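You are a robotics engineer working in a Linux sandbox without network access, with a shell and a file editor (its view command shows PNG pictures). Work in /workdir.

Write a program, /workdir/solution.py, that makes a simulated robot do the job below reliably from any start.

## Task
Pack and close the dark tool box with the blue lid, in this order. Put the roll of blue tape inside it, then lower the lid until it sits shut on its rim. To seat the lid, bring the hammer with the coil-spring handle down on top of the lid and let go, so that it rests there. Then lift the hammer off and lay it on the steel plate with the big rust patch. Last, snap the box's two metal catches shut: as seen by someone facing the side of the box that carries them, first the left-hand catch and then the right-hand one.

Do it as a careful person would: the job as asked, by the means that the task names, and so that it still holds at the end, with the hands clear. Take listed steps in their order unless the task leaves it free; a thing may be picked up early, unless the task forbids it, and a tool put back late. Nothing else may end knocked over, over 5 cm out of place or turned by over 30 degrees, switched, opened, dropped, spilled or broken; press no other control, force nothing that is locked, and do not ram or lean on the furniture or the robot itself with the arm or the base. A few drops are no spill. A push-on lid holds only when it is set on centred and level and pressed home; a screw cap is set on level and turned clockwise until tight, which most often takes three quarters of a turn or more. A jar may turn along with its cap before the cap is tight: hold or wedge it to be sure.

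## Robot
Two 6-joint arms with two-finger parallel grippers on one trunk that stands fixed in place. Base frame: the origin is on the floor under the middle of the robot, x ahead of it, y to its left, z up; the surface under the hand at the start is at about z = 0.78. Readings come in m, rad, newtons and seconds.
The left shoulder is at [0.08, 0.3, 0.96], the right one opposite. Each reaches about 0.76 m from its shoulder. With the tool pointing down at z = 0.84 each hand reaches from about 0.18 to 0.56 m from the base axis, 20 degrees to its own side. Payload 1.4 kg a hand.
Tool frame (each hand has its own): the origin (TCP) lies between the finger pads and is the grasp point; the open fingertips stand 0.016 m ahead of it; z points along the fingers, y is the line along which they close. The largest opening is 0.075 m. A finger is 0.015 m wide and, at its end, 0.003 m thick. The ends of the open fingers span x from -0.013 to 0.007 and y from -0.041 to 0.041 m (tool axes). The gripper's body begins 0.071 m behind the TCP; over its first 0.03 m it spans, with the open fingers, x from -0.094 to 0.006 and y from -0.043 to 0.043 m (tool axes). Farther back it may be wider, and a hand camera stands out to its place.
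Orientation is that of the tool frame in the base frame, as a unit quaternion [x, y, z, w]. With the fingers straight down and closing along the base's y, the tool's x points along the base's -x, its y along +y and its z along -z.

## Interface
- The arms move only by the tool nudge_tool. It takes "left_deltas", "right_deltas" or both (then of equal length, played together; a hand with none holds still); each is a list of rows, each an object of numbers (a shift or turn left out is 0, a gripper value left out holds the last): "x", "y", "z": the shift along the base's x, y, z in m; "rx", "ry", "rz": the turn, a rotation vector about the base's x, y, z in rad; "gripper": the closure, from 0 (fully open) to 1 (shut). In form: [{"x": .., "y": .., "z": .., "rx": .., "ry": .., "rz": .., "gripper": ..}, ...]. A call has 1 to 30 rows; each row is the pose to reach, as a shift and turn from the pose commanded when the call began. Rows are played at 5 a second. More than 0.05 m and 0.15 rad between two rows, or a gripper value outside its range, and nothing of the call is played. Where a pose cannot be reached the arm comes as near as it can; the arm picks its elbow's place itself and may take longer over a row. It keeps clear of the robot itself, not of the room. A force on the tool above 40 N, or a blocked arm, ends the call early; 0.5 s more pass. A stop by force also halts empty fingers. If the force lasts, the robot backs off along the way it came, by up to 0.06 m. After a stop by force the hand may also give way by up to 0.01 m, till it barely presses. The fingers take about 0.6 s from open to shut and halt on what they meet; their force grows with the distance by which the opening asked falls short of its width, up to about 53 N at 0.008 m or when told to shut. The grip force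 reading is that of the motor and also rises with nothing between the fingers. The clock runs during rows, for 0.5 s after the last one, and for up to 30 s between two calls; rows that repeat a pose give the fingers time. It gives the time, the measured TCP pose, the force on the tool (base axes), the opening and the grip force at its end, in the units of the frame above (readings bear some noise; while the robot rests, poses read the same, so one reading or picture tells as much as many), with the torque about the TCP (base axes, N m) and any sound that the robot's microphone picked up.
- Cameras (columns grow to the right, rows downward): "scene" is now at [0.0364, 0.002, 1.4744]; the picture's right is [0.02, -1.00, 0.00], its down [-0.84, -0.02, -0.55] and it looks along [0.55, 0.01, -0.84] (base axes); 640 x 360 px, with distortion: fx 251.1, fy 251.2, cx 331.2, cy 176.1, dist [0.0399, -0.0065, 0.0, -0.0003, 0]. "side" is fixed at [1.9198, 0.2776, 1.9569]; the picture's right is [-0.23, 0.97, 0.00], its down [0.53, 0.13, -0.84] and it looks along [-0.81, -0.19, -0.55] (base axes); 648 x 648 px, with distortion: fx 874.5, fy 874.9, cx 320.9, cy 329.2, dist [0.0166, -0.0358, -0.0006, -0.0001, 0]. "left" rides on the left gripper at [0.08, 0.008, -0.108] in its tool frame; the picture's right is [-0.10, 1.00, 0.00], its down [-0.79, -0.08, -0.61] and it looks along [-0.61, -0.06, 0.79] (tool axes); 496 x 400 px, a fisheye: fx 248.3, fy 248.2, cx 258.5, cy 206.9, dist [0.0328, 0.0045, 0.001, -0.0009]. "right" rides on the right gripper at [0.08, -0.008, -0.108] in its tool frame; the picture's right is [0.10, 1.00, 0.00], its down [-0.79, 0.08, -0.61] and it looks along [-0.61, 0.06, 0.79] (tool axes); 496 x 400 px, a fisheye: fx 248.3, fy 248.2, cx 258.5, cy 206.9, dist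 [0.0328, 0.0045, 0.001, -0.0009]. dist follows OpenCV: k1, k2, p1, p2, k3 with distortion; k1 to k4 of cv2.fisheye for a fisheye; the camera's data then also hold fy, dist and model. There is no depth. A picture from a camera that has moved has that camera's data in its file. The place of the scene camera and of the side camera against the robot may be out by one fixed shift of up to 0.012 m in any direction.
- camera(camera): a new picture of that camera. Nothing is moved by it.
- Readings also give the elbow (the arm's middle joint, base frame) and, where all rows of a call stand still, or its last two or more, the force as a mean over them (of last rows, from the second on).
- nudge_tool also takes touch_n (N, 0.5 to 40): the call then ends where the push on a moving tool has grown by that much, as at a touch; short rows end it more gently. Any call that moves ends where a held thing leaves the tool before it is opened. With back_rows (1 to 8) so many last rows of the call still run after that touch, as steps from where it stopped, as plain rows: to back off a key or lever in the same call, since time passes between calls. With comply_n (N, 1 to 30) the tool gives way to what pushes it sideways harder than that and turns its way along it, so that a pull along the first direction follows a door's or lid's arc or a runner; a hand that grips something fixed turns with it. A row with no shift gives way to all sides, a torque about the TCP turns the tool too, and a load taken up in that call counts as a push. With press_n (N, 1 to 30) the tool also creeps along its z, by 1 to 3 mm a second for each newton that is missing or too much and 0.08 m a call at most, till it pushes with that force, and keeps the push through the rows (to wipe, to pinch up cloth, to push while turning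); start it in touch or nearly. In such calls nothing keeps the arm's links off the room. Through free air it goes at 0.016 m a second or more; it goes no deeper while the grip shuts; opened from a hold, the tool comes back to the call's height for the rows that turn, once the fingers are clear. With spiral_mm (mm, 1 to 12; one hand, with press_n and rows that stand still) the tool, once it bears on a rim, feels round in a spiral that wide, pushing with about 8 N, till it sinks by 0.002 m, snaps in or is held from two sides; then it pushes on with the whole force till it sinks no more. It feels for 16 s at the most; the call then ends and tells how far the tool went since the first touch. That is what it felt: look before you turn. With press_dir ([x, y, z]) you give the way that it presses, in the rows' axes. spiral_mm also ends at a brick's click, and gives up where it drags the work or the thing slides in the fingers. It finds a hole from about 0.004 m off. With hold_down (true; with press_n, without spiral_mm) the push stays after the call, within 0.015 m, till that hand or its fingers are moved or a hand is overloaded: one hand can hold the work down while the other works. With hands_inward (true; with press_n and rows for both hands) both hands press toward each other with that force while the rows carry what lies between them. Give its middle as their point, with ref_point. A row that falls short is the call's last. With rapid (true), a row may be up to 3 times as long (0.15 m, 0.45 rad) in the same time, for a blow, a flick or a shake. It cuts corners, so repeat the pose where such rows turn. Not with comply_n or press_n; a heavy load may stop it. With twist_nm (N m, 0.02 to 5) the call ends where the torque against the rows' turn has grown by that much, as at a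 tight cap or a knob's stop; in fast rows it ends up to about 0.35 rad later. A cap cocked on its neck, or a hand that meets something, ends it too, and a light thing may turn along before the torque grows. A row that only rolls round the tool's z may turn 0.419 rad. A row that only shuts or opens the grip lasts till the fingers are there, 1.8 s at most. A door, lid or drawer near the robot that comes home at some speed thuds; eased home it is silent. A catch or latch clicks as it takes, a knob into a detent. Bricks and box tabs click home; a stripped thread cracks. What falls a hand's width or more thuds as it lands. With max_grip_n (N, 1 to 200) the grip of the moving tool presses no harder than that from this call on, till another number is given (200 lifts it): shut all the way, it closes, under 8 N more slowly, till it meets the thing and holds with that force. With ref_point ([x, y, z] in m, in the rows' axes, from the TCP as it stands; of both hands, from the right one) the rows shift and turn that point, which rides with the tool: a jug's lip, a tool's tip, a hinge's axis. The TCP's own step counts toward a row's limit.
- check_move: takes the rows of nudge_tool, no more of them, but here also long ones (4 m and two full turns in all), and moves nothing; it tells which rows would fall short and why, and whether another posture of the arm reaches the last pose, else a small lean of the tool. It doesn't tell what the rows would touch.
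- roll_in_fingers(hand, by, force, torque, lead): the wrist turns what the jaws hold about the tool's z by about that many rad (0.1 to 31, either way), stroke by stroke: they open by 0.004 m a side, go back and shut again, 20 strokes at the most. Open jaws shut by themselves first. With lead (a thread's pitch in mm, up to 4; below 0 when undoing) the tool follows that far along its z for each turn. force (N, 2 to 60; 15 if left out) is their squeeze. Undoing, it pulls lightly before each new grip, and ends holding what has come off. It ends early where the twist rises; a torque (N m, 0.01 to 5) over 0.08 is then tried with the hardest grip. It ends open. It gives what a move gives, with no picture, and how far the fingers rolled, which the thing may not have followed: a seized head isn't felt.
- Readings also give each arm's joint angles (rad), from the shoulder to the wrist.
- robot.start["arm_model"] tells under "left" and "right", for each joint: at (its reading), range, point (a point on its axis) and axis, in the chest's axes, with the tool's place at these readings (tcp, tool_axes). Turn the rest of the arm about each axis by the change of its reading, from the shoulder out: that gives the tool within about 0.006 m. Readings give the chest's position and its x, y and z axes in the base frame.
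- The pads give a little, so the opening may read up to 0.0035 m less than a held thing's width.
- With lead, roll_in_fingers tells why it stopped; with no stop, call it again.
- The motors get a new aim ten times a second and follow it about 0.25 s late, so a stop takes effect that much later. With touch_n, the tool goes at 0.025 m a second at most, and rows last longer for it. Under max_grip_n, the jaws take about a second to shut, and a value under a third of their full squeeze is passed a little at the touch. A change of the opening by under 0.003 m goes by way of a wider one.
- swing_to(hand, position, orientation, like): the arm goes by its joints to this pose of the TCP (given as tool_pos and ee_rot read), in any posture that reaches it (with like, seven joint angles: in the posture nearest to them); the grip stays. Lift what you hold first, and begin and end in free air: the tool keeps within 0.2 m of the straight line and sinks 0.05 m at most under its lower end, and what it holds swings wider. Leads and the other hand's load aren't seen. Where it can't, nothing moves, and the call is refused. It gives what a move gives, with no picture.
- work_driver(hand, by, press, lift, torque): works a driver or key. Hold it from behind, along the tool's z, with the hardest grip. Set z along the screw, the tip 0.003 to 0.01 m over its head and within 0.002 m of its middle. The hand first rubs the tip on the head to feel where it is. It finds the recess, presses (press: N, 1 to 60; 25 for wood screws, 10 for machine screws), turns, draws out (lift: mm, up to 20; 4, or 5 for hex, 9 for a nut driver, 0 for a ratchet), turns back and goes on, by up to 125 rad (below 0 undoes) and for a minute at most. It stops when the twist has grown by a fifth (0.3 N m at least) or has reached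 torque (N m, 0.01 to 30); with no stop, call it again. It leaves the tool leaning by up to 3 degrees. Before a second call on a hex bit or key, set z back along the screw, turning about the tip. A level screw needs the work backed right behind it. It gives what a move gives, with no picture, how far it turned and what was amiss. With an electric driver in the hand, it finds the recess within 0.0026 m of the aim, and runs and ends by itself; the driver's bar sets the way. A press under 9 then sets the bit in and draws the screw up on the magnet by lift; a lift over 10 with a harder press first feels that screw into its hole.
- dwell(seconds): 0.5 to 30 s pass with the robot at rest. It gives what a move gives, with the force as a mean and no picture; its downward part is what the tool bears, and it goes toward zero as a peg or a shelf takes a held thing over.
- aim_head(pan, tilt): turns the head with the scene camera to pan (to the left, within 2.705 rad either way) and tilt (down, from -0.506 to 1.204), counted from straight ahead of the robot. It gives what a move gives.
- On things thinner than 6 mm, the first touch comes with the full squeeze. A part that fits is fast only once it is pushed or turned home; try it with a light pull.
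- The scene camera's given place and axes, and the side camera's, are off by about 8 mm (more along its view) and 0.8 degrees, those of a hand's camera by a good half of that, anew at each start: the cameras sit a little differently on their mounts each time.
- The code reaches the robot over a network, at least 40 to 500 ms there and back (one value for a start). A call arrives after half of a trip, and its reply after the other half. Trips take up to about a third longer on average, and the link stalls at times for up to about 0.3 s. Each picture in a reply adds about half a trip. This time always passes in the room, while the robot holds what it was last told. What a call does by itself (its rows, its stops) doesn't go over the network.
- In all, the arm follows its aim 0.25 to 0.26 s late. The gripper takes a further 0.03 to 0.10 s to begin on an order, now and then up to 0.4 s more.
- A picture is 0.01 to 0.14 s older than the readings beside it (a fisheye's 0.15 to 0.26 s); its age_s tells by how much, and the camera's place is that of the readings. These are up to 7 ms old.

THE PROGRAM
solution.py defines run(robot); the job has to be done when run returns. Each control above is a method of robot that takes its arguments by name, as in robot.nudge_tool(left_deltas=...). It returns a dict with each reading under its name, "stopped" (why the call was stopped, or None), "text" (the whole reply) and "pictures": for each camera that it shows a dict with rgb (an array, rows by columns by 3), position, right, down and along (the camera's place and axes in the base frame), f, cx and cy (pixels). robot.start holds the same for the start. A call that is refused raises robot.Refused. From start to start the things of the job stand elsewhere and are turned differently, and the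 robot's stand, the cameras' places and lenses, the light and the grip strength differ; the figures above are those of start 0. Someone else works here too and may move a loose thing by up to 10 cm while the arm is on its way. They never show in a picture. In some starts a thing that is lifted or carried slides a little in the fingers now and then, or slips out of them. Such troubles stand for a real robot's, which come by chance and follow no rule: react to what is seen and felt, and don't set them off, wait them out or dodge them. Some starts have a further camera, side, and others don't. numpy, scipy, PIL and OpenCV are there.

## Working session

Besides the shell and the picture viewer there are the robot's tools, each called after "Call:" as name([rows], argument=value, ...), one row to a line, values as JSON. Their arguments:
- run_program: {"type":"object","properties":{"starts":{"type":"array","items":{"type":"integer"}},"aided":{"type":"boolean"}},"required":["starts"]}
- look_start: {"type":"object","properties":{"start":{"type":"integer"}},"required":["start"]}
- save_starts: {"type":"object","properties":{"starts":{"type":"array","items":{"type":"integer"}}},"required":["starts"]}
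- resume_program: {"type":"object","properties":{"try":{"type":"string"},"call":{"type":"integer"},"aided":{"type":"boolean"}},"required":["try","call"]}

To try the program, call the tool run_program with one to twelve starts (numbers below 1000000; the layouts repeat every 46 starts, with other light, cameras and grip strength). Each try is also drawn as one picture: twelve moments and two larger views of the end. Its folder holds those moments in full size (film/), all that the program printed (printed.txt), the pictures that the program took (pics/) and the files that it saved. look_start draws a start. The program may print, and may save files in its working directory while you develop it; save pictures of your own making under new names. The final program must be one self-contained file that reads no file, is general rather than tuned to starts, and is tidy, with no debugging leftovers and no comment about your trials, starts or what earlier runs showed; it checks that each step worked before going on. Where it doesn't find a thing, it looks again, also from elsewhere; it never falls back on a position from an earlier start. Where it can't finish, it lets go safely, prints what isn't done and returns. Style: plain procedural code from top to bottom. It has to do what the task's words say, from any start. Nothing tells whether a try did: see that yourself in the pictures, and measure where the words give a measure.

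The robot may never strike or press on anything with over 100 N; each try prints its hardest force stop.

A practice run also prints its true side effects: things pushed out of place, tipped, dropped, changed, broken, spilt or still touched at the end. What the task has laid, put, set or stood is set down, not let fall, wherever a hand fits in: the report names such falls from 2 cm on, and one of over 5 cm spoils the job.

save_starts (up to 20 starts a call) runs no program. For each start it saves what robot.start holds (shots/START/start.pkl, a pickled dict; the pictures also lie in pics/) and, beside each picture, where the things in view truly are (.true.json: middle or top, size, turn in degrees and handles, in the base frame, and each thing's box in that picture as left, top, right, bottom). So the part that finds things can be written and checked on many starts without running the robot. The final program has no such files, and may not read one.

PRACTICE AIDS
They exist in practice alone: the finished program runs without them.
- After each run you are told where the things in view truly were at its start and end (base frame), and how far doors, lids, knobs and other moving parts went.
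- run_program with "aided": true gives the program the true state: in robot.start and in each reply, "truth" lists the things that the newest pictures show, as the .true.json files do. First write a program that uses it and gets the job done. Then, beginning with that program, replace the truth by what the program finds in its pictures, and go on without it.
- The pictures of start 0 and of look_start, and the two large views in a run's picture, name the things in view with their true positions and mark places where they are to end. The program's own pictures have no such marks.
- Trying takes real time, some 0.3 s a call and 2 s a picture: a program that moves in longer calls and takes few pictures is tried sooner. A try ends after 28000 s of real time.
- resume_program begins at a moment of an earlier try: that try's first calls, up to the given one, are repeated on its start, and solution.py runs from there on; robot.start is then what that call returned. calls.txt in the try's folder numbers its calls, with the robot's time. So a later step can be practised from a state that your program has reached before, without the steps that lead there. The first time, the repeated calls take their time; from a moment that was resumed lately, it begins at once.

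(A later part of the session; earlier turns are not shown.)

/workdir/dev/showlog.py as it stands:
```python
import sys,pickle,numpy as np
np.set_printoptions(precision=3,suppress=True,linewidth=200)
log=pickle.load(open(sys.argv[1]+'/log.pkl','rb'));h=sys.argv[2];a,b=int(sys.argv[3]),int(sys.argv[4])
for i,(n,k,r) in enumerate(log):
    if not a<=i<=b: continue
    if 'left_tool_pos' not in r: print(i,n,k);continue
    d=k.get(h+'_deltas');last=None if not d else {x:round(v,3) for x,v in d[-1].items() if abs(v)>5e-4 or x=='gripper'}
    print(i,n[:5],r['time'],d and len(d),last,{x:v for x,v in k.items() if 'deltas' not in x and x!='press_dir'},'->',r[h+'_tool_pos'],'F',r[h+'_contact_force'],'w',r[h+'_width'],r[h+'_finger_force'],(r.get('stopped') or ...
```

Call:
run_program(starts=[0,2,3,16,19,29,40,36], aided=true)

```text
start 0: the program ran to its end; ended at 264 s after 106 calls; force stops 0; side effects: none; picture: runs/011_start0/film.png
truly, at the start (base frame, m): masking tape middle [0.413, 0.156, 0.792], turned 90.0 degrees; tool box middle [0.569, -0.06, 0.841], turned -176.0 degrees; tool box lid middle [0.581, -0.234, 0.998], turned to 105.0 degrees (shut 0.0, open 105.0); chipping hammer middle [0.652, 0.27, 0.794], turned -7.0 degrees; rusty base plate middle [0.611, -0.36, 0.784], turned -172.0 degrees; left tool box catch middle [0.672, 0.077, 0.879], turned to 90.0 degrees (shut 0.0, open 90.0); right tool box catch middle [0.449, 0.062, 0.879], turned to 90.0 degrees (shut 0.0, open 90.0); small bolt middle [0.474, 0.55, 0.784], turned 90.0 degrees; fine grinding disc middle [0.598, 0.47, 0.789], turned 120.0 degrees; small bolt middle [0.514, 0.55, 0.784], turned 90.0 degrees; tube offcut middle [0.61, -0.57, 0.792], turned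 110.0 degrees; tube offcut middle [0.695, -0.55, 0.792], turned -170.0 degrees; tube offcut middle [0.65, -0.635, 0.792], turned 150.0 degrees; fibre sanding disc middle [0.618, 0.631, 0.782], turned 120.0 degrees; vice jaw middle [0.298, -0.81, 0.85], slid to -0.0 (shut 0.0, open 0.08); fibre sanding disc middle [0.609, 0.641, 0.784], turned 160.0 degrees
truly, at the end (base frame, m): masking tape middle [0.572, -0.074, 0.796], turned 85.0 degrees; tool box middle [0.569, -0.06, 0.841], turned -176.0 degrees; tool box lid middle [0.569, -0.058, 0.947], turned to -0.0 degrees (shut 0.0, open 105.0); chipping hammer middle [0.423, -0.004, 0.973], turned -64.0 degrees; rusty base plate middle [0.611, -0.36, 0.784], turned -172.0 degrees; left tool box catch middle [0.672, 0.077, 0.879], turned to 90.0 degrees (shut 0.0, open 90.0); right tool box catch middle [0.449, 0.062, 0.879], turned to 90.0 degrees (shut 0.0, open 90.0); socket switch middle [0.374, 0.695, 0.834], turned to 10.0 degrees (shut -10.0, open 10.0); vice jaw middle [0.298, -0.81, 0.85], slid to -0.0 (shut 0.0, open 0.08); small bolt middle [0.474, 0.55, 0.784], turned 90.0 degrees; grinder plug middle [0.375, 0.78, 0.842], turned 90.0 degrees; vice screw bar middle [0.223, -0.81, 0.826], turned to -0.0 degrees (shut 0.0, open 200.0); small bolt middle [0.514, 0.55, 0.784], turned 90.0 degrees; fine grinding disc middle [0.598, 0.47, 0.789], turned 120.0 degrees
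truly, parts that move: tool box lid turns from 0 (shut) to 105 (open) degrees: 105 at the start, -0 to 105 on the way, -0 at the end; left tool box catch turns from 0 (shut) to 90 (open) degrees: 90 at the start, 90 to 90 on the way, 90 at the end; right tool box catch turns from 0 (shut) to 90 (open) degrees: 90 at the start, 90 to 90 on the way, 90 at the end; vice jaw slides from 0 (shut) to 80 (open) mm: -0 at the start, -0 to -0 on the way, -0 at the end; vice screw bar turns from 0 (shut) to 200 (open) degrees: -0 at the start, -0 to -0 on the way, -0 at the end; socket switch turns from -10 (shut) to 10 (open) degrees: 10 at the start, 10 to 10 on the way, 10 at the end; spindle lock button slides from 0 (shut) to 4 (open) mm: -0 at the start, -0 to -0 on the way, -0 at the end; grinder switch slides from 0 (shut) to 10 (open) mm: -0 at the start, -0 to -0 on the way, -0 at the end
Trouble, trying to lay the hammer on the plate: the hammer has moved
Trouble, trying to lay the hammer on the plate: the fingers didn't get down beside the hammer
Trouble, trying to lay the hammer on the plate: the fingers didn't get down beside the hammer
Not done: lay the hammer on the plate; snap the left catch; snap the right catch; draw the hands clear

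start 2: the program ran to its end; ended at 318 s after 138 calls; force stops 0; side effects: none; picture: runs/011_start2/film.png
truly, at the start (base frame, m): masking tape middle [0.344, 0.015, 0.792], turned -102.0 degrees; tool box middle [0.643, -0.091, 0.841], turned 168.0 degrees; tool box lid middle [0.605, -0.261, 0.998], turned to 105.0 degrees (shut 0.0, open 105.0); chipping hammer middle [0.457, 0.253, 0.794], turned -19.0 degrees; rusty base plate middle [0.513, -0.391, 0.784], turned -152.0 degrees; left tool box catch middle [0.78, 0.011, 0.879], turned to 90.0 degrees (shut 0.0, open 90.0); right tool box catch middle [0.562, 0.06, 0.879], turned to 90.0 degrees (shut 0.0, open 90.0); fine grinding disc middle [0.498, 0.47, 0.789], turned 120.0 degrees; small bolt middle [0.414, 0.55, 0.784], turned 90.0 degrees; small bolt middle [0.374, 0.55, 0.784], turned 90.0 degrees; tube offcut middle [0.51, -0.57, 0.792], turned 110.0 degrees; wire brush middle [0.65, 0.5, 0.8], turned 90.0 degrees; fibre sanding disc middle [0.518, 0.631, 0.782], turned 120.0 degrees; fibre sanding disc middle [0.509, 0.641, 0.784], turned 160.0 degrees; tube offcut middle [0.595, -0.55, 0.792], turned -170.0 degrees; flat file middle [0.73, 0.508, 0.789], turned 90.0 degrees
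truly, at the end (base frame, m): masking tape middle [0.643, -0.091, 0.796], turned 164.0 degrees; tool box middle [0.642, -0.101, 0.841], turned 167.0 degrees; tool box lid middle [0.643, -0.099, 0.947], turned to -0.0 degrees (shut 0.0, open 105.0); chipping hammer middle [0.482, -0.396, 0.8], turned 26.0 degrees; rusty base plate middle [0.513, -0.391, 0.784], turned -152.0 degrees; left tool box catch middle [0.777, -0.015, 0.901], turned to 0.0 degrees (shut 0.0, open 90.0); right tool box catch middle [0.558, 0.035, 0.901], turned to 0.0 degrees (shut 0.0, open 90.0); socket switch middle [0.274, 0.695, 0.834], turned to 10.0 degrees (shut -10.0, open 10.0); small bolt middle [0.374, 0.55, 0.784], turned 90.0 degrees; small bolt middle [0.414, 0.55, 0.784], turned 90.0 degrees; grinder plug middle [0.275, 0.78, 0.842], turned 90.0 degrees; vice jaw middle [0.198, -0.81, 0.85], slid to -0.0 (shut 0.0, open 0.08); vice screw bar middle [0.123, -0.81, 0.826], turned to -0.0 degrees (shut 0.0, open 200.0); fine grinding disc middle [0.498, 0.47, 0.789], turned 120.0 degrees; tube offcut middle [0.51, -0.57, 0.792], turned 110.0 degrees; fibre sanding disc middle [0.509, 0.641, 0.784], turned 160.0 degrees
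truly, parts that move: tool box lid turns from 0 (shut) to 105 (open) degrees: 105 at the start, -0 to 105 on the way, -0 at the end; left tool box catch turns from 0 (shut) to 90 (open) degrees: 90 at the start, 0 to 90 on the way, 0 at the end; right tool box catch turns from 0 (shut) to 90 (open) degrees: 90 at the start, -0 to 90 on the way, 0 at the end; socket switch turns from -10 (shut) to 10 (open) degrees: 10 at the start, 10 to 10 on the way, 10 at the end; vice jaw slides from 0 (shut) to 80 (open) mm: -0 at the start, -0 to -0 on the way, -0 at the end; vice screw bar turns from 0 (shut) to 200 (open) degrees: -0 at the start, -0 to -0 on the way, -0 at the end; spindle lock button slides from 0 (shut) to 4 (open) mm: -0 at the start, -0 to -0 on the way, -0 at the end; grinder switch slides from 0 (shut) to 10 (open) mm: -0 at the start, -0 to -0 on the way, -0 at the end
Trouble, trying to snap the left catch: the left catch hasn't taken

start 3: the program ran to its end; ended at 326 s after 147 calls; force stops 0; side effects: none; picture: runs/011_start3/film.png
truly, at the start (base frame, m): masking tape middle [0.551, 0.137, 0.792], turned 167.0 degrees; tool box middle [0.592, -0.072, 0.841], turned -175.0 degrees; tool box lid middle [0.609, -0.246, 0.998], turned to 105.0 degrees (shut 0.0, open 105.0); chipping hammer middle [0.61, 0.335, 0.794], turned 173.0 degrees; rusty base plate middle [0.648, -0.329, 0.784], turned -67.0 degrees; left tool box catch middle [0.691, 0.068, 0.879], turned to 90.0 degrees (shut 0.0, open 90.0); right tool box catch middle [0.468, 0.046, 0.879], turned to 90.0 degrees (shut 0.0, open 90.0); vice screw bar middle [0.373, -0.76, 0.826], turned to -0.0 degrees (shut 0.0, open 200.0); vice jaw middle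 [0.448, -0.76, 0.85], slid to -0.0 (shut 0.0, open 0.08); small bolt middle [0.624, 0.6, 0.784], turned 90.0 degrees; tube offcut middle [0.76, -0.52, 0.792], turned 110.0 degrees; small bolt middle [0.664, 0.6, 0.784], turned 90.0 degrees; fine grinding disc middle [0.748, 0.52, 0.789], turned 120.0 degrees
truly, at the end (base frame, m): masking tape middle [0.478, -0.085, 0.796], turned 154.0 degrees; tool box middle [0.591, -0.075, 0.841], turned -174.0 degrees; tool box lid middle [0.591, -0.073, 0.947], turned to -0.0 degrees (shut 0.0, open 105.0); chipping hammer middle [0.506, -0.037, 0.972], turned -160.0 degrees; rusty base plate middle [0.648, -0.329, 0.784], turned -67.0 degrees; left tool box catch middle [0.688, 0.067, 0.879], turned to 90.0 degrees (shut 0.0, open 90.0); right tool box catch middle [0.466, 0.042, 0.879], turned to 90.0 degrees (shut 0.0, open 90.0); vice screw bar middle [0.373, -0.76, 0.826], turned to -0.0 degrees (shut 0.0, open 200.0); vice jaw middle [0.448, -0.76, 0.85], slid to -0.0 (shut 0.0, open 0.08)
truly, parts that move: tool box lid turns from 0 (shut) to 105 (open) degrees: 105 at the start, -0 to 105 on the way, -0 at the end; left tool box catch turns from 0 (shut) to 90 (open) degrees: 90 at the start, 90 to 90 on the way, 90 at the end; right tool box catch turns from 0 (shut) to 90 (open) degrees: 90 at the start, 90 to 90 on the way, 90 at the end; vice screw bar turns from 0 (shut) to 200 (open) degrees: -0 at the start, -0 to -0 on the way, -0 at the end; vice jaw slides from 0 (shut) to 80 (open) mm: -0 at the start, -0 to -0 on the way, -0 at the end; socket switch turns from -10 (shut) to 10 (open) degrees: 10 at the start, 10 to 10 on the way, 10 at the end
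Trouble, trying to lay the hammer on the plate: the plate has moved
Trouble, trying to lay the hammer on the plate: the plate has moved
Trouble, trying to lay the hammer on the plate: the plate has moved
Not done: lay the hammer on the plate; snap the left catch; snap the right catch; draw the hands clear

start 16: the program ran to its end; ended at 282 s after 136 calls; force stops 0; side effects: none; picture: runs/011_start16/film.png
truly, at the start (base frame, m): masking tape middle [0.263, -0.036, 0.792], turned 90.0 degrees; tool box middle [0.484, -0.277, 0.841], turned -179.0 degrees; tool box lid middle [0.488, -0.452, 0.998], turned to 105.0 degrees (shut 0.0, open 105.0); chipping hammer middle [0.468, 0.139, 0.794], turned 93.0 degrees; rusty base plate middle [0.275, -0.475, 0.784], turned -174.0 degrees; left tool box catch middle [0.593, -0.145, 0.879], turned to 90.0 degrees (shut 0.0, open 90.0); right tool box catch middle [0.369, -0.15, 0.879], turned to 90.0 degrees (shut 0.0, open 90.0); fine grinding disc middle [0.448, 0.42, 0.789], turned 120.0 degrees; small bolt middle [0.364, 0.5, 0.784], turned 90.0 degrees; small bolt middle [0.324, 0.5, 0.784], turned 90.0 degrees; wire brush middle [0.6, 0.45, 0.8], turned 90.0 degrees; fibre sanding disc middle [0.468, 0.581, 0.782], turned 120.0 degrees; fibre sanding disc middle [0.459, 0.591, 0.784], turned 160.0 degrees; flat file middle [0.68, 0.458, 0.789], turned 90.0 degrees; fibre sanding disc middle [0.488, 0.634, 0.781], turned 90.0 degrees; coarse grinding disc middle [0.757, 0.183, 0.797], turned -171.0 degrees
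truly, at the end (base frame, m): masking tape middle [0.399, -0.281, 0.796], turned 22.0 degrees; tool box middle [0.49, -0.278, 0.841], turned -176.0 degrees; tool box lid middle [0.49, -0.276, 0.947], turned to -0.0 degrees (shut 0.0, open 105.0); chipping hammer middle [0.29, -0.486, 0.8], turned -164.0 degrees; rusty base plate middle [0.275, -0.475, 0.784], turned -174.0 degrees; left tool box catch middle [0.594, -0.156, 0.901], turned to 0.0 degrees (shut 0.0, open 90.0); right tool box catch middle [0.37, -0.172, 0.901], turned to 0.0 degrees (shut 0.0, open 90.0); fine grinding disc middle [0.448, 0.42, 0.789], turned 120.0 degrees; fibre sanding disc middle [0.459, 0.591, 0.784], turned 160.0 degrees; fibre sanding disc middle [0.468, 0.581, 0.782], turned 120.0 degrees; tube offcut middle [0.46, -0.62, 0.792], turned 110.0 degrees; vice jaw middle [0.148, -0.86, 0.85], slid to -0.0 (shut 0.0, open 0.08); tube offcut middle [0.5, -0.685, 0.792], turned 150.0 degrees; tube offcut middle [0.545, -0.6, 0.792], turned -170.0 degrees; vice screw bar middle [0.073, -0.86, 0.826], turned to -0.0 degrees (shut 0.0, open 200.0); wire brush middle [0.6, 0.45, 0.8], turned 90.0 degrees
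truly, parts that move: tool box lid turns from 0 (shut) to 105 (open) degrees: 105 at the start, -0 to 105 on the way, -0 at the end; left tool box catch turns from 0 (shut) to 90 (open) degrees: 90 at the start, -0 to 90 on the way, 0 at the end; right tool box catch turns from 0 (shut) to 90 (open) degrees: 90 at the start, -0 to 90 on the way, 0 at the end; vice jaw slides from 0 (shut) to 80 (open) mm: -0 at the start, -0 to -0 on the way, -0 at the end; vice screw bar turns from 0 (shut) to 200 (open) degrees: -0 at the start, -0 to -0 on the way, -0 at the end; spindle lock button slides from 0 (shut) to 4 (open) mm: -0 at the start, -0 to -0 on the way, -0 at the end; socket switch turns from -10 (shut) to 10 (open) degrees: 10 at the start, 10 to 10 on the way, 10 at the end
Trouble, trying to lay the hammer on the plate: the hammer has moved

start 19: the program ran to its end; ended at 68 s after 32 calls; force stops 0; side effects: tool box was pushed out of place; masking tape is still touched; tool box is still touched; chipping hammer was dragged, not carried; picture: runs/011_start19/film.png
truly, at the start (base frame, m): masking tape middle [0.311, 0.18, 0.792], turned -155.0 degrees; tool box middle [0.683, -0.066, 0.841], turned -166.0 degrees; tool box lid middle [0.725, -0.235, 0.998], turned to 105.0 degrees (shut 0.0, open 105.0); chipping hammer middle [0.652, 0.247, 0.794], turned -83.0 degrees; rusty base plate middle [0.501, -0.391, 0.784], turned 17.0 degrees; left tool box catch middle [0.76, 0.087, 0.879], turned to 90.0 degrees (shut 0.0, open 90.0); right tool box catch middle [0.543, 0.033, 0.879], turned to 90.0 degrees (shut 0.0, open 90.0); fine grinding disc middle [0.548, 0.52, 0.789], turned 120.0 degrees; small bolt middle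 [0.424, 0.6, 0.784], turned 90.0 degrees; small bolt middle [0.464, 0.6, 0.784], turned 90.0 degrees; tube offcut middle [0.645, -0.5, 0.792], turned -170.0 degrees; wire brush middle [0.7, 0.55, 0.8], turned 90.0 degrees; fibre sanding disc middle [0.568, 0.681, 0.782], turned 120.0 degrees; fibre sanding disc middle [0.559, 0.691, 0.784], turned 160.0 degrees
truly, at the end (base frame, m): masking tape middle [0.322, 0.169, 0.817], turned -160.0 degrees; tool box middle [0.455, 0.121, 0.841], turned 176.0 degrees; tool box lid middle [0.442, -0.054, 0.998], turned to 105.0 degrees (shut 0.0, open 105.0); chipping hammer middle [0.649, 0.347, 0.794], turned -95.0 degrees; rusty base plate middle [0.501, -0.391, 0.784], turned 17.0 degrees; left tool box catch middle [0.576, 0.242, 0.879], turned to 90.0 degrees (shut 0.0, open 90.0); right tool box catch middle [0.353, 0.258, 0.879], turned to 90.0 degrees (shut 0.0, open 90.0); socket switch middle [0.324, 0.745, 0.834], turned to 10.0 degrees (shut -10.0, open 10.0); small bolt middle [0.424, 0.6, 0.784], turned 90.0 degrees; small bolt middle [0.464, 0.6, 0.784], turned 90.0 degrees; grinder plug middle [0.325, 0.83, 0.842], turned 90.0 degrees; fine grinding disc middle [0.548, 0.52, 0.789], turned 120.0 degrees; fibre sanding disc middle [0.559, 0.691, 0.784], turned 160.0 degrees
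truly, parts that move: tool box lid turns from 0 (shut) to 105 (open) degrees: 105 at the start, 105 to 105 on the way, 105 at the end; left tool box catch turns from 0 (shut) to 90 (open) degrees: 90 at the start, 90 to 90 on the way, 90 at the end; right tool box catch turns from 0 (shut) to 90 (open) degrees: 90 at the start, 90 to 90 on the way, 90 at the end; vice jaw slides from 0 (shut) to 80 (open) mm: -0 at the start, -0 to -0 on the way, -0 at the end; vice screw bar turns from 0 (shut) to 200 (open) degrees: -0 at the start, -0 to -0 on the way, -0 at the end; socket switch turns from -10 (shut) to 10 (open) degrees: 10 at the start, 10 to 10 on the way, 10 at the end
Trouble, trying to put the tape in the box: the tape didn't get down
Traceback (most recent call last):
  File "solution.py", line 1281, in run
    step(w)
    ~~~~^^^
  File "solution.py", line 1190, in pack_tape
    place = move(w, "tape", "box", plan_tape(w))
  File "solution.py", line 1161, in move
    set_down(w, seen, final_hold)
    ~~~~~~~~^^^^^^^^^^^^^^^^^^^^^
  File "solution.py", line 1144, in set_down
    raise Unfinished("the %s didn't get down" % name)
<run_path>.Unfinished: the tape didn't get down

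During handling of the above exception, another exception occurred:

Traceback (most recent call last):
  File "solution.py", line 1374, in run
    try: _run(rec)
         ~~~~^^^^^
  File "solution.py", line 1286, in run
    recover(w)
    ~~~~~~~^^^
  File "solution.py", line 1176, in recover
    set_down(w, w[name], hold)
    ~~~~~~~~^^^^^^^^^^^^^^^^^^
  File "solution.py", line 1144, in set_down
    raise Unfinished("the %s didn't get down" % name)
<run_path>.Unfinished: the tape didn't get down

start 29: the program ran to its end; ended at 284 s after 130 calls; force stops 0; side effects: tool box was pushed out of place; picture: runs/011_start29/film.png
truly, at the start (base frame, m): masking tape middle [0.308, 0.072, 0.792], turned -47.0 degrees; tool box middle [0.654, 0.052, 0.841], turned 160.0 degrees; tool box lid middle [0.593, -0.112, 0.998], turned to 105.0 degrees (shut 0.0, open 105.0); chipping hammer middle [0.455, 0.354, 0.794], turned -20.0 degrees; rusty base plate middle [0.453, -0.232, 0.784], turned -103.0 degrees; left tool box catch middle [0.804, 0.134, 0.879], turned to 90.0 degrees (shut 0.0, open 90.0); right tool box catch middle [0.594, 0.212, 0.879], turned to 90.0 degrees (shut 0.0, open 90.0); tube offcut middle [0.51, -0.47, 0.792], turned 110.0 degrees; tube offcut middle [0.595, -0.45, 0.792], turned -170.0 degrees; tube offcut middle [0.55, -0.535, 0.792], turned 150.0 degrees; fine grinding disc middle [0.498, 0.57, 0.789], turned 120.0 degrees; small bolt middle [0.374, 0.65, 0.784], turned 90.0 degrees; small bolt middle [0.414, 0.65, 0.784], turned 90.0 degrees; offcut tin middle [0.55, -0.67, 0.835], turned 90.0 degrees; coarse grinding disc middle [0.807, 0.333, 0.797], turned -171.0 degrees; wire brush middle [0.65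, 0.6, 0.8], turned 90.0 degrees
truly, at the end (base frame, m): masking tape middle [0.44, 0.047, 0.796], turned -41.0 degrees; tool box middle [0.461, 0.068, 0.841], turned 166.0 degrees; tool box lid middle [0.462, 0.07, 0.947], turned to -0.0 degrees (shut 0.0, open 105.0); chipping hammer middle [0.321, 0.071, 0.973], turned 52.0 degrees; rusty base plate middle [0.453, -0.232, 0.784], turned -103.0 degrees; left tool box catch middle [0.602, 0.166, 0.879], turned to 90.0 degrees (shut 0.0, open 90.0); right tool box catch middle [0.385, 0.221, 0.879], turned to 90.0 degrees (shut 0.0, open 90.0); vice jaw middle [0.198, -0.71, 0.85], slid to -0.0 (shut 0.0, open 0.08); vice screw bar middle [0.123, -0.71, 0.826], turned to -0.0 degrees (shut 0.0, open 200.0); small bolt middle [0.374, 0.65, 0.784], turned 90.0 degrees; socket switch middle [0.274, 0.795, 0.834], turned to 10.0 degrees (shut -10.0, open 10.0); small bolt middle [0.414, 0.65, 0.784], turned 90.0 degrees; tube offcut middle [0.51, -0.47, 0.792], turned 110.0 degrees; fine grinding disc middle [0.498, 0.57, 0.789], turned 120.0 degrees; tube offcut middle [0.55, -0.535, 0.792], turned 150.0 degrees; grinder plug middle [0.275, 0.88, 0.842], turned 90.0 degrees
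truly, parts that move: tool box lid turns from 0 (shut) to 105 (open) degrees: 105 at the start, -0 to 105 on the way, -0 at the end; left tool box catch turns from 0 (shut) to 90 (open) degrees: 90 at the start, 90 to 90 on the way, 90 at the end; right tool box catch turns from 0 (shut) to 90 (open) degrees: 90 at the start, 90 to 90 on the way, 90 at the end; socket switch turns from -10 (shut) to 10 (open) degrees: 10 at the start, 10 to 10 on the way, 10 at the end; vice screw bar turns from 0 (shut) to 200 (open) degrees: -0 at the start, -0 to -0 on the way, -0 at the end; spindle lock button slides from 0 (shut) to 4 (open) mm: -0 at the start, -0 to -0 on the way, -0 at the end; vice jaw slides from 0 (shut) to 80 (open) mm: -0 at the start, -0 to -0 on the way, -0 at the end; grinder switch slides from 0 (shut) to 10 (open) mm: -0 at the start, -0 to -0 on the way, -0 at the end
Trouble, trying to put the tape in the box: the tape didn't get down
Trouble, trying to lay the hammer on the plate: the hammer has moved
Trouble, trying to lay the hammer on the plate: the hammer has moved
Trouble, trying to lay the hammer on the plate: the hammer has moved
Not done: lay the hammer on the plate; snap the left catch; snap the right catch; draw the hands clear

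start 40: the program ran to its end; ended at 244 s after 111 calls; force stops 0; side effects: none; picture: runs/011_start40/film.png
truly, at the start (base frame, m): masking tape middle [0.316, -0.102, 0.792], turned -149.0 degrees; tool box middle [0.642, -0.176, 0.841], turned -166.0 degrees; tool box lid middle [0.684, -0.346, 0.998], turned to 105.0 degrees (shut 0.0, open 105.0); chipping hammer middle [0.543, 0.13, 0.794], turned 22.0 degrees; rusty base plate middle [0.37, -0.464, 0.784], turned 152.0 degrees; left tool box catch middle [0.72, -0.023, 0.879], turned to 90.0 degrees (shut 0.0, open 90.0); right tool box catch middle [0.502, -0.077, 0.879], turned to 90.0 degrees (shut 0.0, open 90.0); fine grinding disc middle [0.498, 0.47, 0.789], turned 120.0 degrees; small bolt middle [0.374, 0.55, 0.784], turned 90.0 degrees; small bolt middle [0.414, 0.55, 0.784], turned 90.0 degrees; tube offcut middle [0.51, -0.57, 0.792], turned 110.0 degrees; wire brush middle [0.65, 0.5, 0.8], turned 90.0 degrees; fibre sanding disc middle [0.518, 0.631, 0.782], turned 120.0 degrees; fibre sanding disc middle [0.509, 0.641, 0.784], turned 160.0 degrees; flat file middle [0.73, 0.508, 0.789], turned 90.0 degrees; fibre sanding disc middle [0.538, 0.684, 0.781], turned 90.0 degrees
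truly, at the end (base frame, m): masking tape middle [0.642, -0.17, 0.796], turned 153.0 degrees; tool box middle [0.642, -0.176, 0.841], turned -166.0 degrees; tool box lid middle [0.641, -0.174, 0.947], turned to -0.0 degrees (shut 0.0, open 105.0); chipping hammer middle [0.531, -0.15, 0.973], turned -92.0 degrees; rusty base plate middle [0.37, -0.464, 0.784], turned 152.0 degrees; left tool box catch middle [0.72, -0.023, 0.879], turned to 90.0 degrees (shut 0.0, open 90.0); right tool box catch middle [0.502, -0.077, 0.879], turned to 90.0 degrees (shut 0.0, open 90.0); socket switch middle [0.274, 0.695, 0.834], turned to 10.0 degrees (shut -10.0, open 10.0); small bolt middle [0.374, 0.55, 0.784], turned 90.0 degrees; small bolt middle [0.414, 0.55, 0.784], turned 90.0 degrees; vice jaw middle [0.198, -0.81, 0.85], slid to -0.0 (shut 0.0, open 0.08); vice screw bar middle [0.123, -0.81, 0.826], turned to -0.0 degrees (shut 0.0, open 200.0); tube offcut middle [0.51, -0.57, 0.792], turned 110.0 degrees; fine grinding disc middle [0.498, 0.47, 0.789], turned 120.0 degrees; fibre sanding disc middle [0.509, 0.641, 0.784], turned 160.0 degrees; fibre sanding disc middle [0.518, 0.631, 0.782], turned 120.0 degrees
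truly, parts that move: tool box lid turns from 0 (shut) to 105 (open) degrees: 105 at the start, -0 to 105 on the way, -0 at the end; left tool box catch turns from 0 (shut) to 90 (open) degrees: 90 at the start, 90 to 90 on the way, 90 at the end; right tool box catch turns from 0 (shut) to 90 (open) degrees: 90 at the start, 90 to 90 on the way, 90 at the end; vice jaw slides from 0 (shut) to 80 (open) mm: -0 at the start, -0 to -0 on the way, -0 at the end; vice screw bar turns from 0 (shut) to 200 (open) degrees: -0 at the start, -0 to -0 on the way, -0 at the end; socket switch turns from -10 (shut) to 10 (open) degrees: 10 at the start, 10 to 10 on the way, 10 at the end
Trouble, trying to lay the hammer on the plate: the fingers didn't get down beside the hammer
Trouble, trying to lay the hammer on the plate: the fingers didn't get down beside the hammer
Trouble, trying to lay the hammer on the plate: the fingers didn't get down beside the hammer
Not done: lay the hammer on the plate; snap the left catch; snap the right catch; draw the hands clear

start 36: the program ran to its end; ended at 288 s after 114 calls; force stops 0; side effects: none; picture: runs/011_start36/film.png
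truly, at the start (base frame, m): masking tape middle [0.389, 0.11, 0.792], turned -89.0 degrees; tool box middle [0.629, -0.173, 0.841], turned -170.0 degrees; tool box lid middle [0.66, -0.345, 0.998], turned to 105.0 degrees (shut 0.0, open 105.0); chipping hammer middle [0.561, 0.168, 0.794], turned 80.0 degrees; rusty base plate middle [0.465, -0.432, 0.784], turned 111.0 degrees; left tool box catch middle [0.716, -0.026, 0.879], turned to 90.0 degrees (shut 0.0, open 90.0); right tool box catch middle [0.496, -0.066, 0.879], turned to 90.0 degrees (shut 0.0, open 90.0); fine grinding disc middle [0.548, 0.42, 0.789], turned 120.0 degrees; small bolt middle [0.424, 0.5, 0.784], turned 90.0 degrees; small bolt middle [0.464, 0.5, 0.784], turned 90.0 degrees; fibre sanding disc middle [0.568, 0.581, 0.782], turned 120.0 degrees; fibre sanding disc middle [0.559, 0.591, 0.784], turned 160.0 degrees; wire brush middle [0.7, 0.45, 0.8], turned 90.0 degrees; fibre sanding disc middle [0.588, 0.634, 0.781], turned 90.0 degrees; tube offcut middle [0.56, -0.62, 0.792], turned 110.0 degrees; flat file middle [0.78, 0.458, 0.789], turned 90.0 degrees
truly, at the end (base frame, m): masking tape middle [0.619, -0.191, 0.796], turned -113.0 degrees; tool box middle [0.63, -0.173, 0.841], turned -170.0 degrees; tool box lid middle [0.63, -0.171, 0.947], turned to -0.0 degrees (shut 0.0, open 105.0); chipping hammer middle [0.587, 0.155, 0.794], turned 80.0 degrees; rusty base plate middle [0.465, -0.432, 0.784], turned 111.0 degrees; left tool box catch middle [0.717, -0.025, 0.879], turned to 90.0 degrees (shut 0.0, open 90.0); right tool box catch middle [0.497, -0.065, 0.879], turned to 90.0 degrees (shut 0.0, open 90.0); grinder plug middle [0.325, 0.73, 0.842], turned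 90.0 degrees; small bolt middle [0.424, 0.5, 0.784], turned 90.0 degrees; small bolt middle [0.464, 0.5, 0.784], turned 90.0 degrees; vice jaw middle [0.248, -0.86, 0.85], slid to -0.0 (shut 0.0, open 0.08); vice screw bar middle [0.173, -0.86, 0.826], turned to -0.0 degrees (shut 0.0, open 200.0); fine grinding disc middle [0.548, 0.42, 0.789], turned 120.0 degrees; fibre sanding disc middle [0.559, 0.591, 0.784], turned 160.0 degrees; fibre sanding disc middle [0.568, 0.581, 0.782], turned 120.0 degrees; tube offcut middle [0.56, -0.62, 0.792], turned 110.0 degrees
truly, parts that move: tool box lid turns from 0 (shut) to 105 (open) degrees: 105 at the start, -0 to 105 on the way, -0 at the end; left tool box catch turns from 0 (shut) to 90 (open) degrees: 90 at the start, 90 to 90 on the way, 90 at the end; right tool box catch turns from 0 (shut) to 90 (open) degrees: 90 at the start, 90 to 90 on the way, 90 at the end; vice screw bar turns from 0 (shut) to 200 (open) degrees: -0 at the start, -0 to -0 on the way, -0 at the end; vice jaw slides from 0 (shut) to 80 (open) mm: -0 at the start, -0 to -0 on the way, -0 at the end; socket switch turns from -10 (shut) to 10 (open) degrees: 10 at the start, 10 to 10 on the way, 10 at the end; spindle lock button slides from 0 (shut) to 4 (open) mm: -0 at the start, -0 to -0 on the way, -0 at the end
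Trouble, trying to rest the hammer on the lid: the hammer didn't get down
Trouble, trying to rest the hammer on the lid: the hammer didn't get down
Trouble, trying to rest the hammer on the lid: the fingers didn't get down beside the hammer
Not done: rest the hammer on the lid; lay the hammer on the plate; snap the left catch; snap the right catch; draw the hands clear
```

```bash
cd /workdir; wc -l dev/src/*; for s in 19 29; do echo "== $s"; grep -v "^Done\|File\|~~\|    [a-z]" runs/011_start$s/dev.txt | cut -c1-170; done; python3 dev/showlog.py runs/011_start19 right 19 32 | cut -c1-220
```

```text
  142 dev/src/10_head.py
   98 dev/src/20_arm.py
  166 dev/src/30_pictures.py
  240 dev/src/35_things.py
  186 dev/src/50_motion.py
  195 dev/src/60_plans.py
   75 dev/src/70_finding.py
  187 dev/src/80_steps.py
 1289 total
== 19
   #1 t0 find_box [0.94] err [ 22 -14   0   0] lid 1.83
   #4 t7 find_box [0.94] err [ 21 -13   0   0] lid 1.83
   #6 t12 sight left box [0.88] err [ 4 -1 -6 -1] lid 1.83
   #8 t17 find_box [0.94] err [4 0 0 0] lid 1.83
   #9 t17 find tape [1.0, 0.2] err [ 4 -7  0  0] 
   plan_tape 2s 1.84 right hold [ 0.028 -0.037  0.017] [ 0.337  0.256 -0.906] place [-0.12  -0.     0.004 -0.644]
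   #12 t28 sight right tape [1.0] err [-8  0 10  0] 
   #14 t30 sight right tape [1.0] err [-10   1  10   0] 
   #16 t35 press 3 moved [ -0.   0. -24.] z 0.8060 F [0.0, 1.0, 5.5]
   #18 t38 press 3 moved [-0.  0. -0.] z 0.8052 F [-3.8, -5.2, 5.6]
   #19 t39 shut right 0.0183
   #23 t46 sight right box [0.66] err [ 8 -7  1  2] lid 1.83
   #27 t55 press 7 moved [ 0. -0. -0.] z 0.8401 F [-5.5, 0.5, 9.0]
Trouble, trying to put the tape in the box: the tape didn't get down
   #32 t68 press 7 moved [ 0. -0.  0.] z 0.8283 F [-1.4, -10.6, 8.7]
Traceback (most recent call last):
<run_path>.Unfinished: the tape didn't get down

During handling of the above exception, another exception occurred:

Traceback (most recent call last):
<run_path>.Unfinished: the tape didn't get down

== 29
   #1 t0 find_box [0.88] err [-7 -4  0 -1] lid 1.83
   #4 t7 find_box [0.88] err [-7 -4  0 -1] lid 1.83
   #6 t12 sight left box [0.86] err [  4 -13  -6  -1] lid 1.83
   #8 t17 find_box [0.88] err [  4 -13   0  -1] lid 1.83
   #9 t17 find tape [1.0, 0.24] err [  1 -10   0   0] 
   plan_tape 3s 1.79 left hold [0.026 0.039 0.017] [ 0.306 -0.2   -0.931] place [-0.12  -0.     0.004  0.713]
   #12 t26 sight left tape [1.0] err [ 0  3 -7  0] 
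   #14 t28 sight left tape [1.0] err [ 3  4 -8  0] 
   #16 t33 press 3 moved [  0.  -0. -17.] z 0.7923 F [-1.9, 0.1, 6.9]
   #18 t36 press 3 moved [0. 0. 0.] z 0.7916 F [-2.3, 0.5, 6.3]
   #19 t37 shut left 0.0187
   #23 t44 sight left box [0.63] err [ 15 -21 -11  -3] lid 1.83
   #25 t50 press 7 moved [-0.  0. -5.] z 0.8147 F [3.8, -2.2, 7.1]
Trouble, trying to put the tape in the box: the tape didn't get down
   #29 t61 press 7 moved [  1.  -1. -19.] z 0.8027 F [4.0, 2.3, 7.1]
   #36 t71 find_box [0.94] err [  4 -15   0  -1] lid 1.83
   #37 t71 find tape [0.36, 0.73, 0.72] err [ 11 -10   0   0] 
   plan_tape 2s 1.26 left hold [-0.     0.047  0.017] [ 0.237  0.001 -0.971] place [-0.033 -0.02   0.004 -0.006]
   #40 t79 sight left tape [0.64] err [2 2 1 0] 
   #42 t82 sight left tape [0.0] FAILED 
     (truth used)
   #44 t87 press 3 moved [  1.  -0. -21.] z 0.7981 F [0.2, 0.0, 5.1]
   #46 t90 press 3 moved [-0. -0.  0.] z 0.7974 F [-0.7, 0.7, 6.4]
   #47 t91 shut left 0.0183
   #51 t98 sight left box [0.88] err [ 9 -1 -3 -2] lid 1.83
   #53 t104 press 7 moved [  0.   1. -30.] z 0.7972 F [-0.5, -0.5, 7.1]
   #57 t110 sight left tape [1.0] err [-5  6  0  0] 
   #59 t114 find_box [0.94] err [  4 -15   0  -1] lid 1.83
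   plan_lid 1s 0.23 [-0.045  0.483 -0.255 -0.001  0.185]
   #62 t121 sight right box [0.59] err [ 8  7  9 -1] lid 1.83
   #66 t130 shut right 0.0232
   #70 t144 press 5 moved [-0. -0. -0.] z 0.9863 F [1.5, 1.3, 6.6]
   #72  row 3 (row 3: the arm can't take that pose from this posture; short by 0.016 m and 0.017 rad)
   #73  row 2 (row 2: joint 4 at its end (1 is at the shoulder); short by 0.008 m and 0.0 rad)
   #74  row 2 (row 2: joint 4 at its end (1 is at the shoulder); short by 0.014 m and 0.0 rad)
   #76 t153 find_box [0.95] err [  1 -11   0   0] lid 0.00
   #77 t153 find_box [0.95] err [  1 -11   0   0] lid 0.00
   #78 t153 find hammer [1.0, 0.58] err [ 8 -8  0 -4] 
   plan_seating 4s 0.48 left hold [0.035 0.001 0.018] [ 0.172 -0.117 -0.978] place [-0.14  -0.043  0.177  1.18 ]
   #81 t170 sight left hammer [0.92] err [ -8 -11  -7  -1] 
   #83 t172 sight left hammer [0.89] err [-10  -9 -11   0] 
   #86 t179 press 3 moved [  1.   0. -12.] z 0.7963 F [0.2, -1.1, 5.3]
   #88 t181 press 3 moved [ 0.  0. -0.] z 0.7955 F [-1.8, -0.3, 5.2]
   #89 t182 shut left 0.0082
   #92  row 12 (row 12: joint 4 at its end (1 is at the shoulder); short by 0.017 m and 0.07 rad)
   #93 t189 sight left box [0.93] err [ 8  6 -7 -1] lid 0.00
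   #95 t195 press 7 moved [ -1.  -0. -16.] z 0.9784 F [3.1, -1.8, 5.2]
   #98 t198 sight left hammer [0.8] err [-2 -3 -5  1] 
   #100 t202 find_box [0.91] err [  1 -11   0   0] lid 0.00
   #101 t202 find hammer [0.72, 1.0, 1.0] err [  6 -17  -7   0] 
   #102 t202 find plate [0.9] err [ 1 -5  0 -2] 
   plan_laying 2s 0.16 right hold [ 0.032 -0.     0.016] [ 0.508  0.004 -0.862] place [-0.036  0.002  0.008 -0.063]
   #105 t223 sight right hammer [0.73] err [16 14 -3  2] 
Trouble, trying to lay the hammer on the plate: the hammer has moved
   #109 t230 find_box [0.92] err [  1 -11   0  -1] lid 0.00
   #110 t230 find hammer [0.72, 1.0, 0.93] err [  9 -15  -7   0] 
   #111 t230 find plate [0.89, 0.89] err [ 1 -5  0 -2] 
   plan_laying 2s 0.17 right hold [ 0.032 -0.     0.016] [ 0.514  0.003 -0.858] place [-0.036  0.002  0.008 -0.061]
   #114 t247 sight right hammer [0.7] err [ 8  8 -9  3] 
   #116 t249 sight right hammer [0.7] err [23 33 -3  4] 
Trouble, trying to lay the hammer on the plate: the hammer has moved
   #120 t257 find_box [0.91] err [  2 -11   0  -1] lid 0.00
   #121 t257 find hammer [0.71, 1.0, 0.4] err [  1 -21   0   0] 
   #122 t257 find plate [0.89, 0.89] err [ 1 -5  0 -2] 
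   plan_laying 1s 0.16 right hold [ 0.032 -0.     0.016] [ 0.507  0.004 -0.862] place [-0.036  0.002  0.008 -0.064]
   #125 t274 sight right hammer [0.79] err [6 6 6 1] 
   #127 t276 sight right hammer [0.7] err [ 9 19  6  2] 
Trouble, trying to lay the hammer on the plate: the hammer has moved
Not done: lay the hammer on the plate; snap the left catch; snap the right catch; draw the hands clear
19 nudge 38.7 1 {'gripper': 1.0} {'max_grip_n': 200} -> [0.3291, 0.1512, 0.8052] F [0.1, 0.8, 7.0] w 0.0183 57.8  
20 nudge 40.8 7 {'y': -0.007, 'z': 0.087, 'rx': -0.021, 'ry': 0.003} {} -> [0.3243, 0.1335, 0.8577] F [-1.5, -2.1, -2.9] w 0.0183 58.2  
21 nudge 42.2 4 {'x': 0.005, 'y': 0.01, 'z': 0.034, 'rx': 0.065, 'ry': -0.028, 'rz': 0.001} {} -> [0.3306, 0.1431, 0.8915] F [2.6, 5.7, -3.2] w 0.0183 58.1  
22 nudge 46.2 12 {'x': 0.249, 'y': -0.284, 'z': 0.062, 'rx': 0.009, 'ry': 0.003, 'rz': -0.394} {} -> [0.5794, -0.1405, 0.9554] F [-7.7, -2.4, -3.7] w 0.0178 58.2  
23 camera {'camera': 'right'}
24 nudge 49.3 9 {'x': 0.01, 'y': -0.01, 'z': -0.128, 'rx': -0.012, 'ry': 0.007, 'rz': 0.029} {} -> [0.5912, -0.1481, 0.8447] F [-0.6, 0.2, 0.6] w 0.0179 58.0  
25 nudge 50.6 3 {'x': -0.002, 'y': -0.003, 'z': -0.017, 'rx': -0.012, 'ry': 0.024, 'rz': 0.003} {} -> [0.591, -0.1486, 0.8416] F [1.6, 2.1, 6.4] w 0.0179 58.4  
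26 nudge 51.8 3 {'x': -0.002, 'y': -0.002, 'z': -0.014, 'rx': -0.011, 'ry': 0.02, 'rz': 0.001} {} -> [0.5908, -0.1496, 0.8403] F [-4.5, -0.1, 8.6] w 0.0179 57.7  
27 nudge 55.4 15 {} {'press_n': 7} -> [0.5908, -0.1497, 0.8401] F [-5.5, 0.5, 9.0] w 0.0179 58.0  
28 nudge 59.8 14 {'x': -0.261, 'y': 0.294, 'z': 0.042, 'rx': 0.002, 'ry': 0.018, 'rz': 0.371} {} -> [0.3499, 0.1324, 0.8535] F [4.8, -0.4, 0.0] w 0.0178 58.4  
29 nudge 61.2 4 {'x': -0.02, 'y': 0.011, 'z': -0.031, 'rx': 0.02, 'ry': 0.033, 'rz': 0.046} {} -> [0.3465, 0.1344, 0.8384] F [5.2, -3.8, 5.2] w 0.0178 57.7  
30 nudge 62.7 4 {'x': -0.017, 'y': 0.009, 'z': -0.016, 'rx': 0.018, 'ry': 0.033, 'rz': 0.043} {} -> [0.3347, 0.1407, 0.8301] F [6.2, -0.8, 7.9] w 0.0173 58.2  
31 nudge 63.9 3 {'x': -0.005, 'y': 0.003, 'z': -0.008, 'rx': 0.012, 'ry': 0.034, 'rz': 0.031} {} -> [0.3339, 0.1406, 0.8283] F [-1.8, -14.5, 9.5] w 0.0173 58.4  
32 nudge 67.6 15 {} {'press_n': 7} -> [0.3339, 0.1405, 0.8283] F [-1.4, -10.6, 8.7] w 0.0172 57.5  
```

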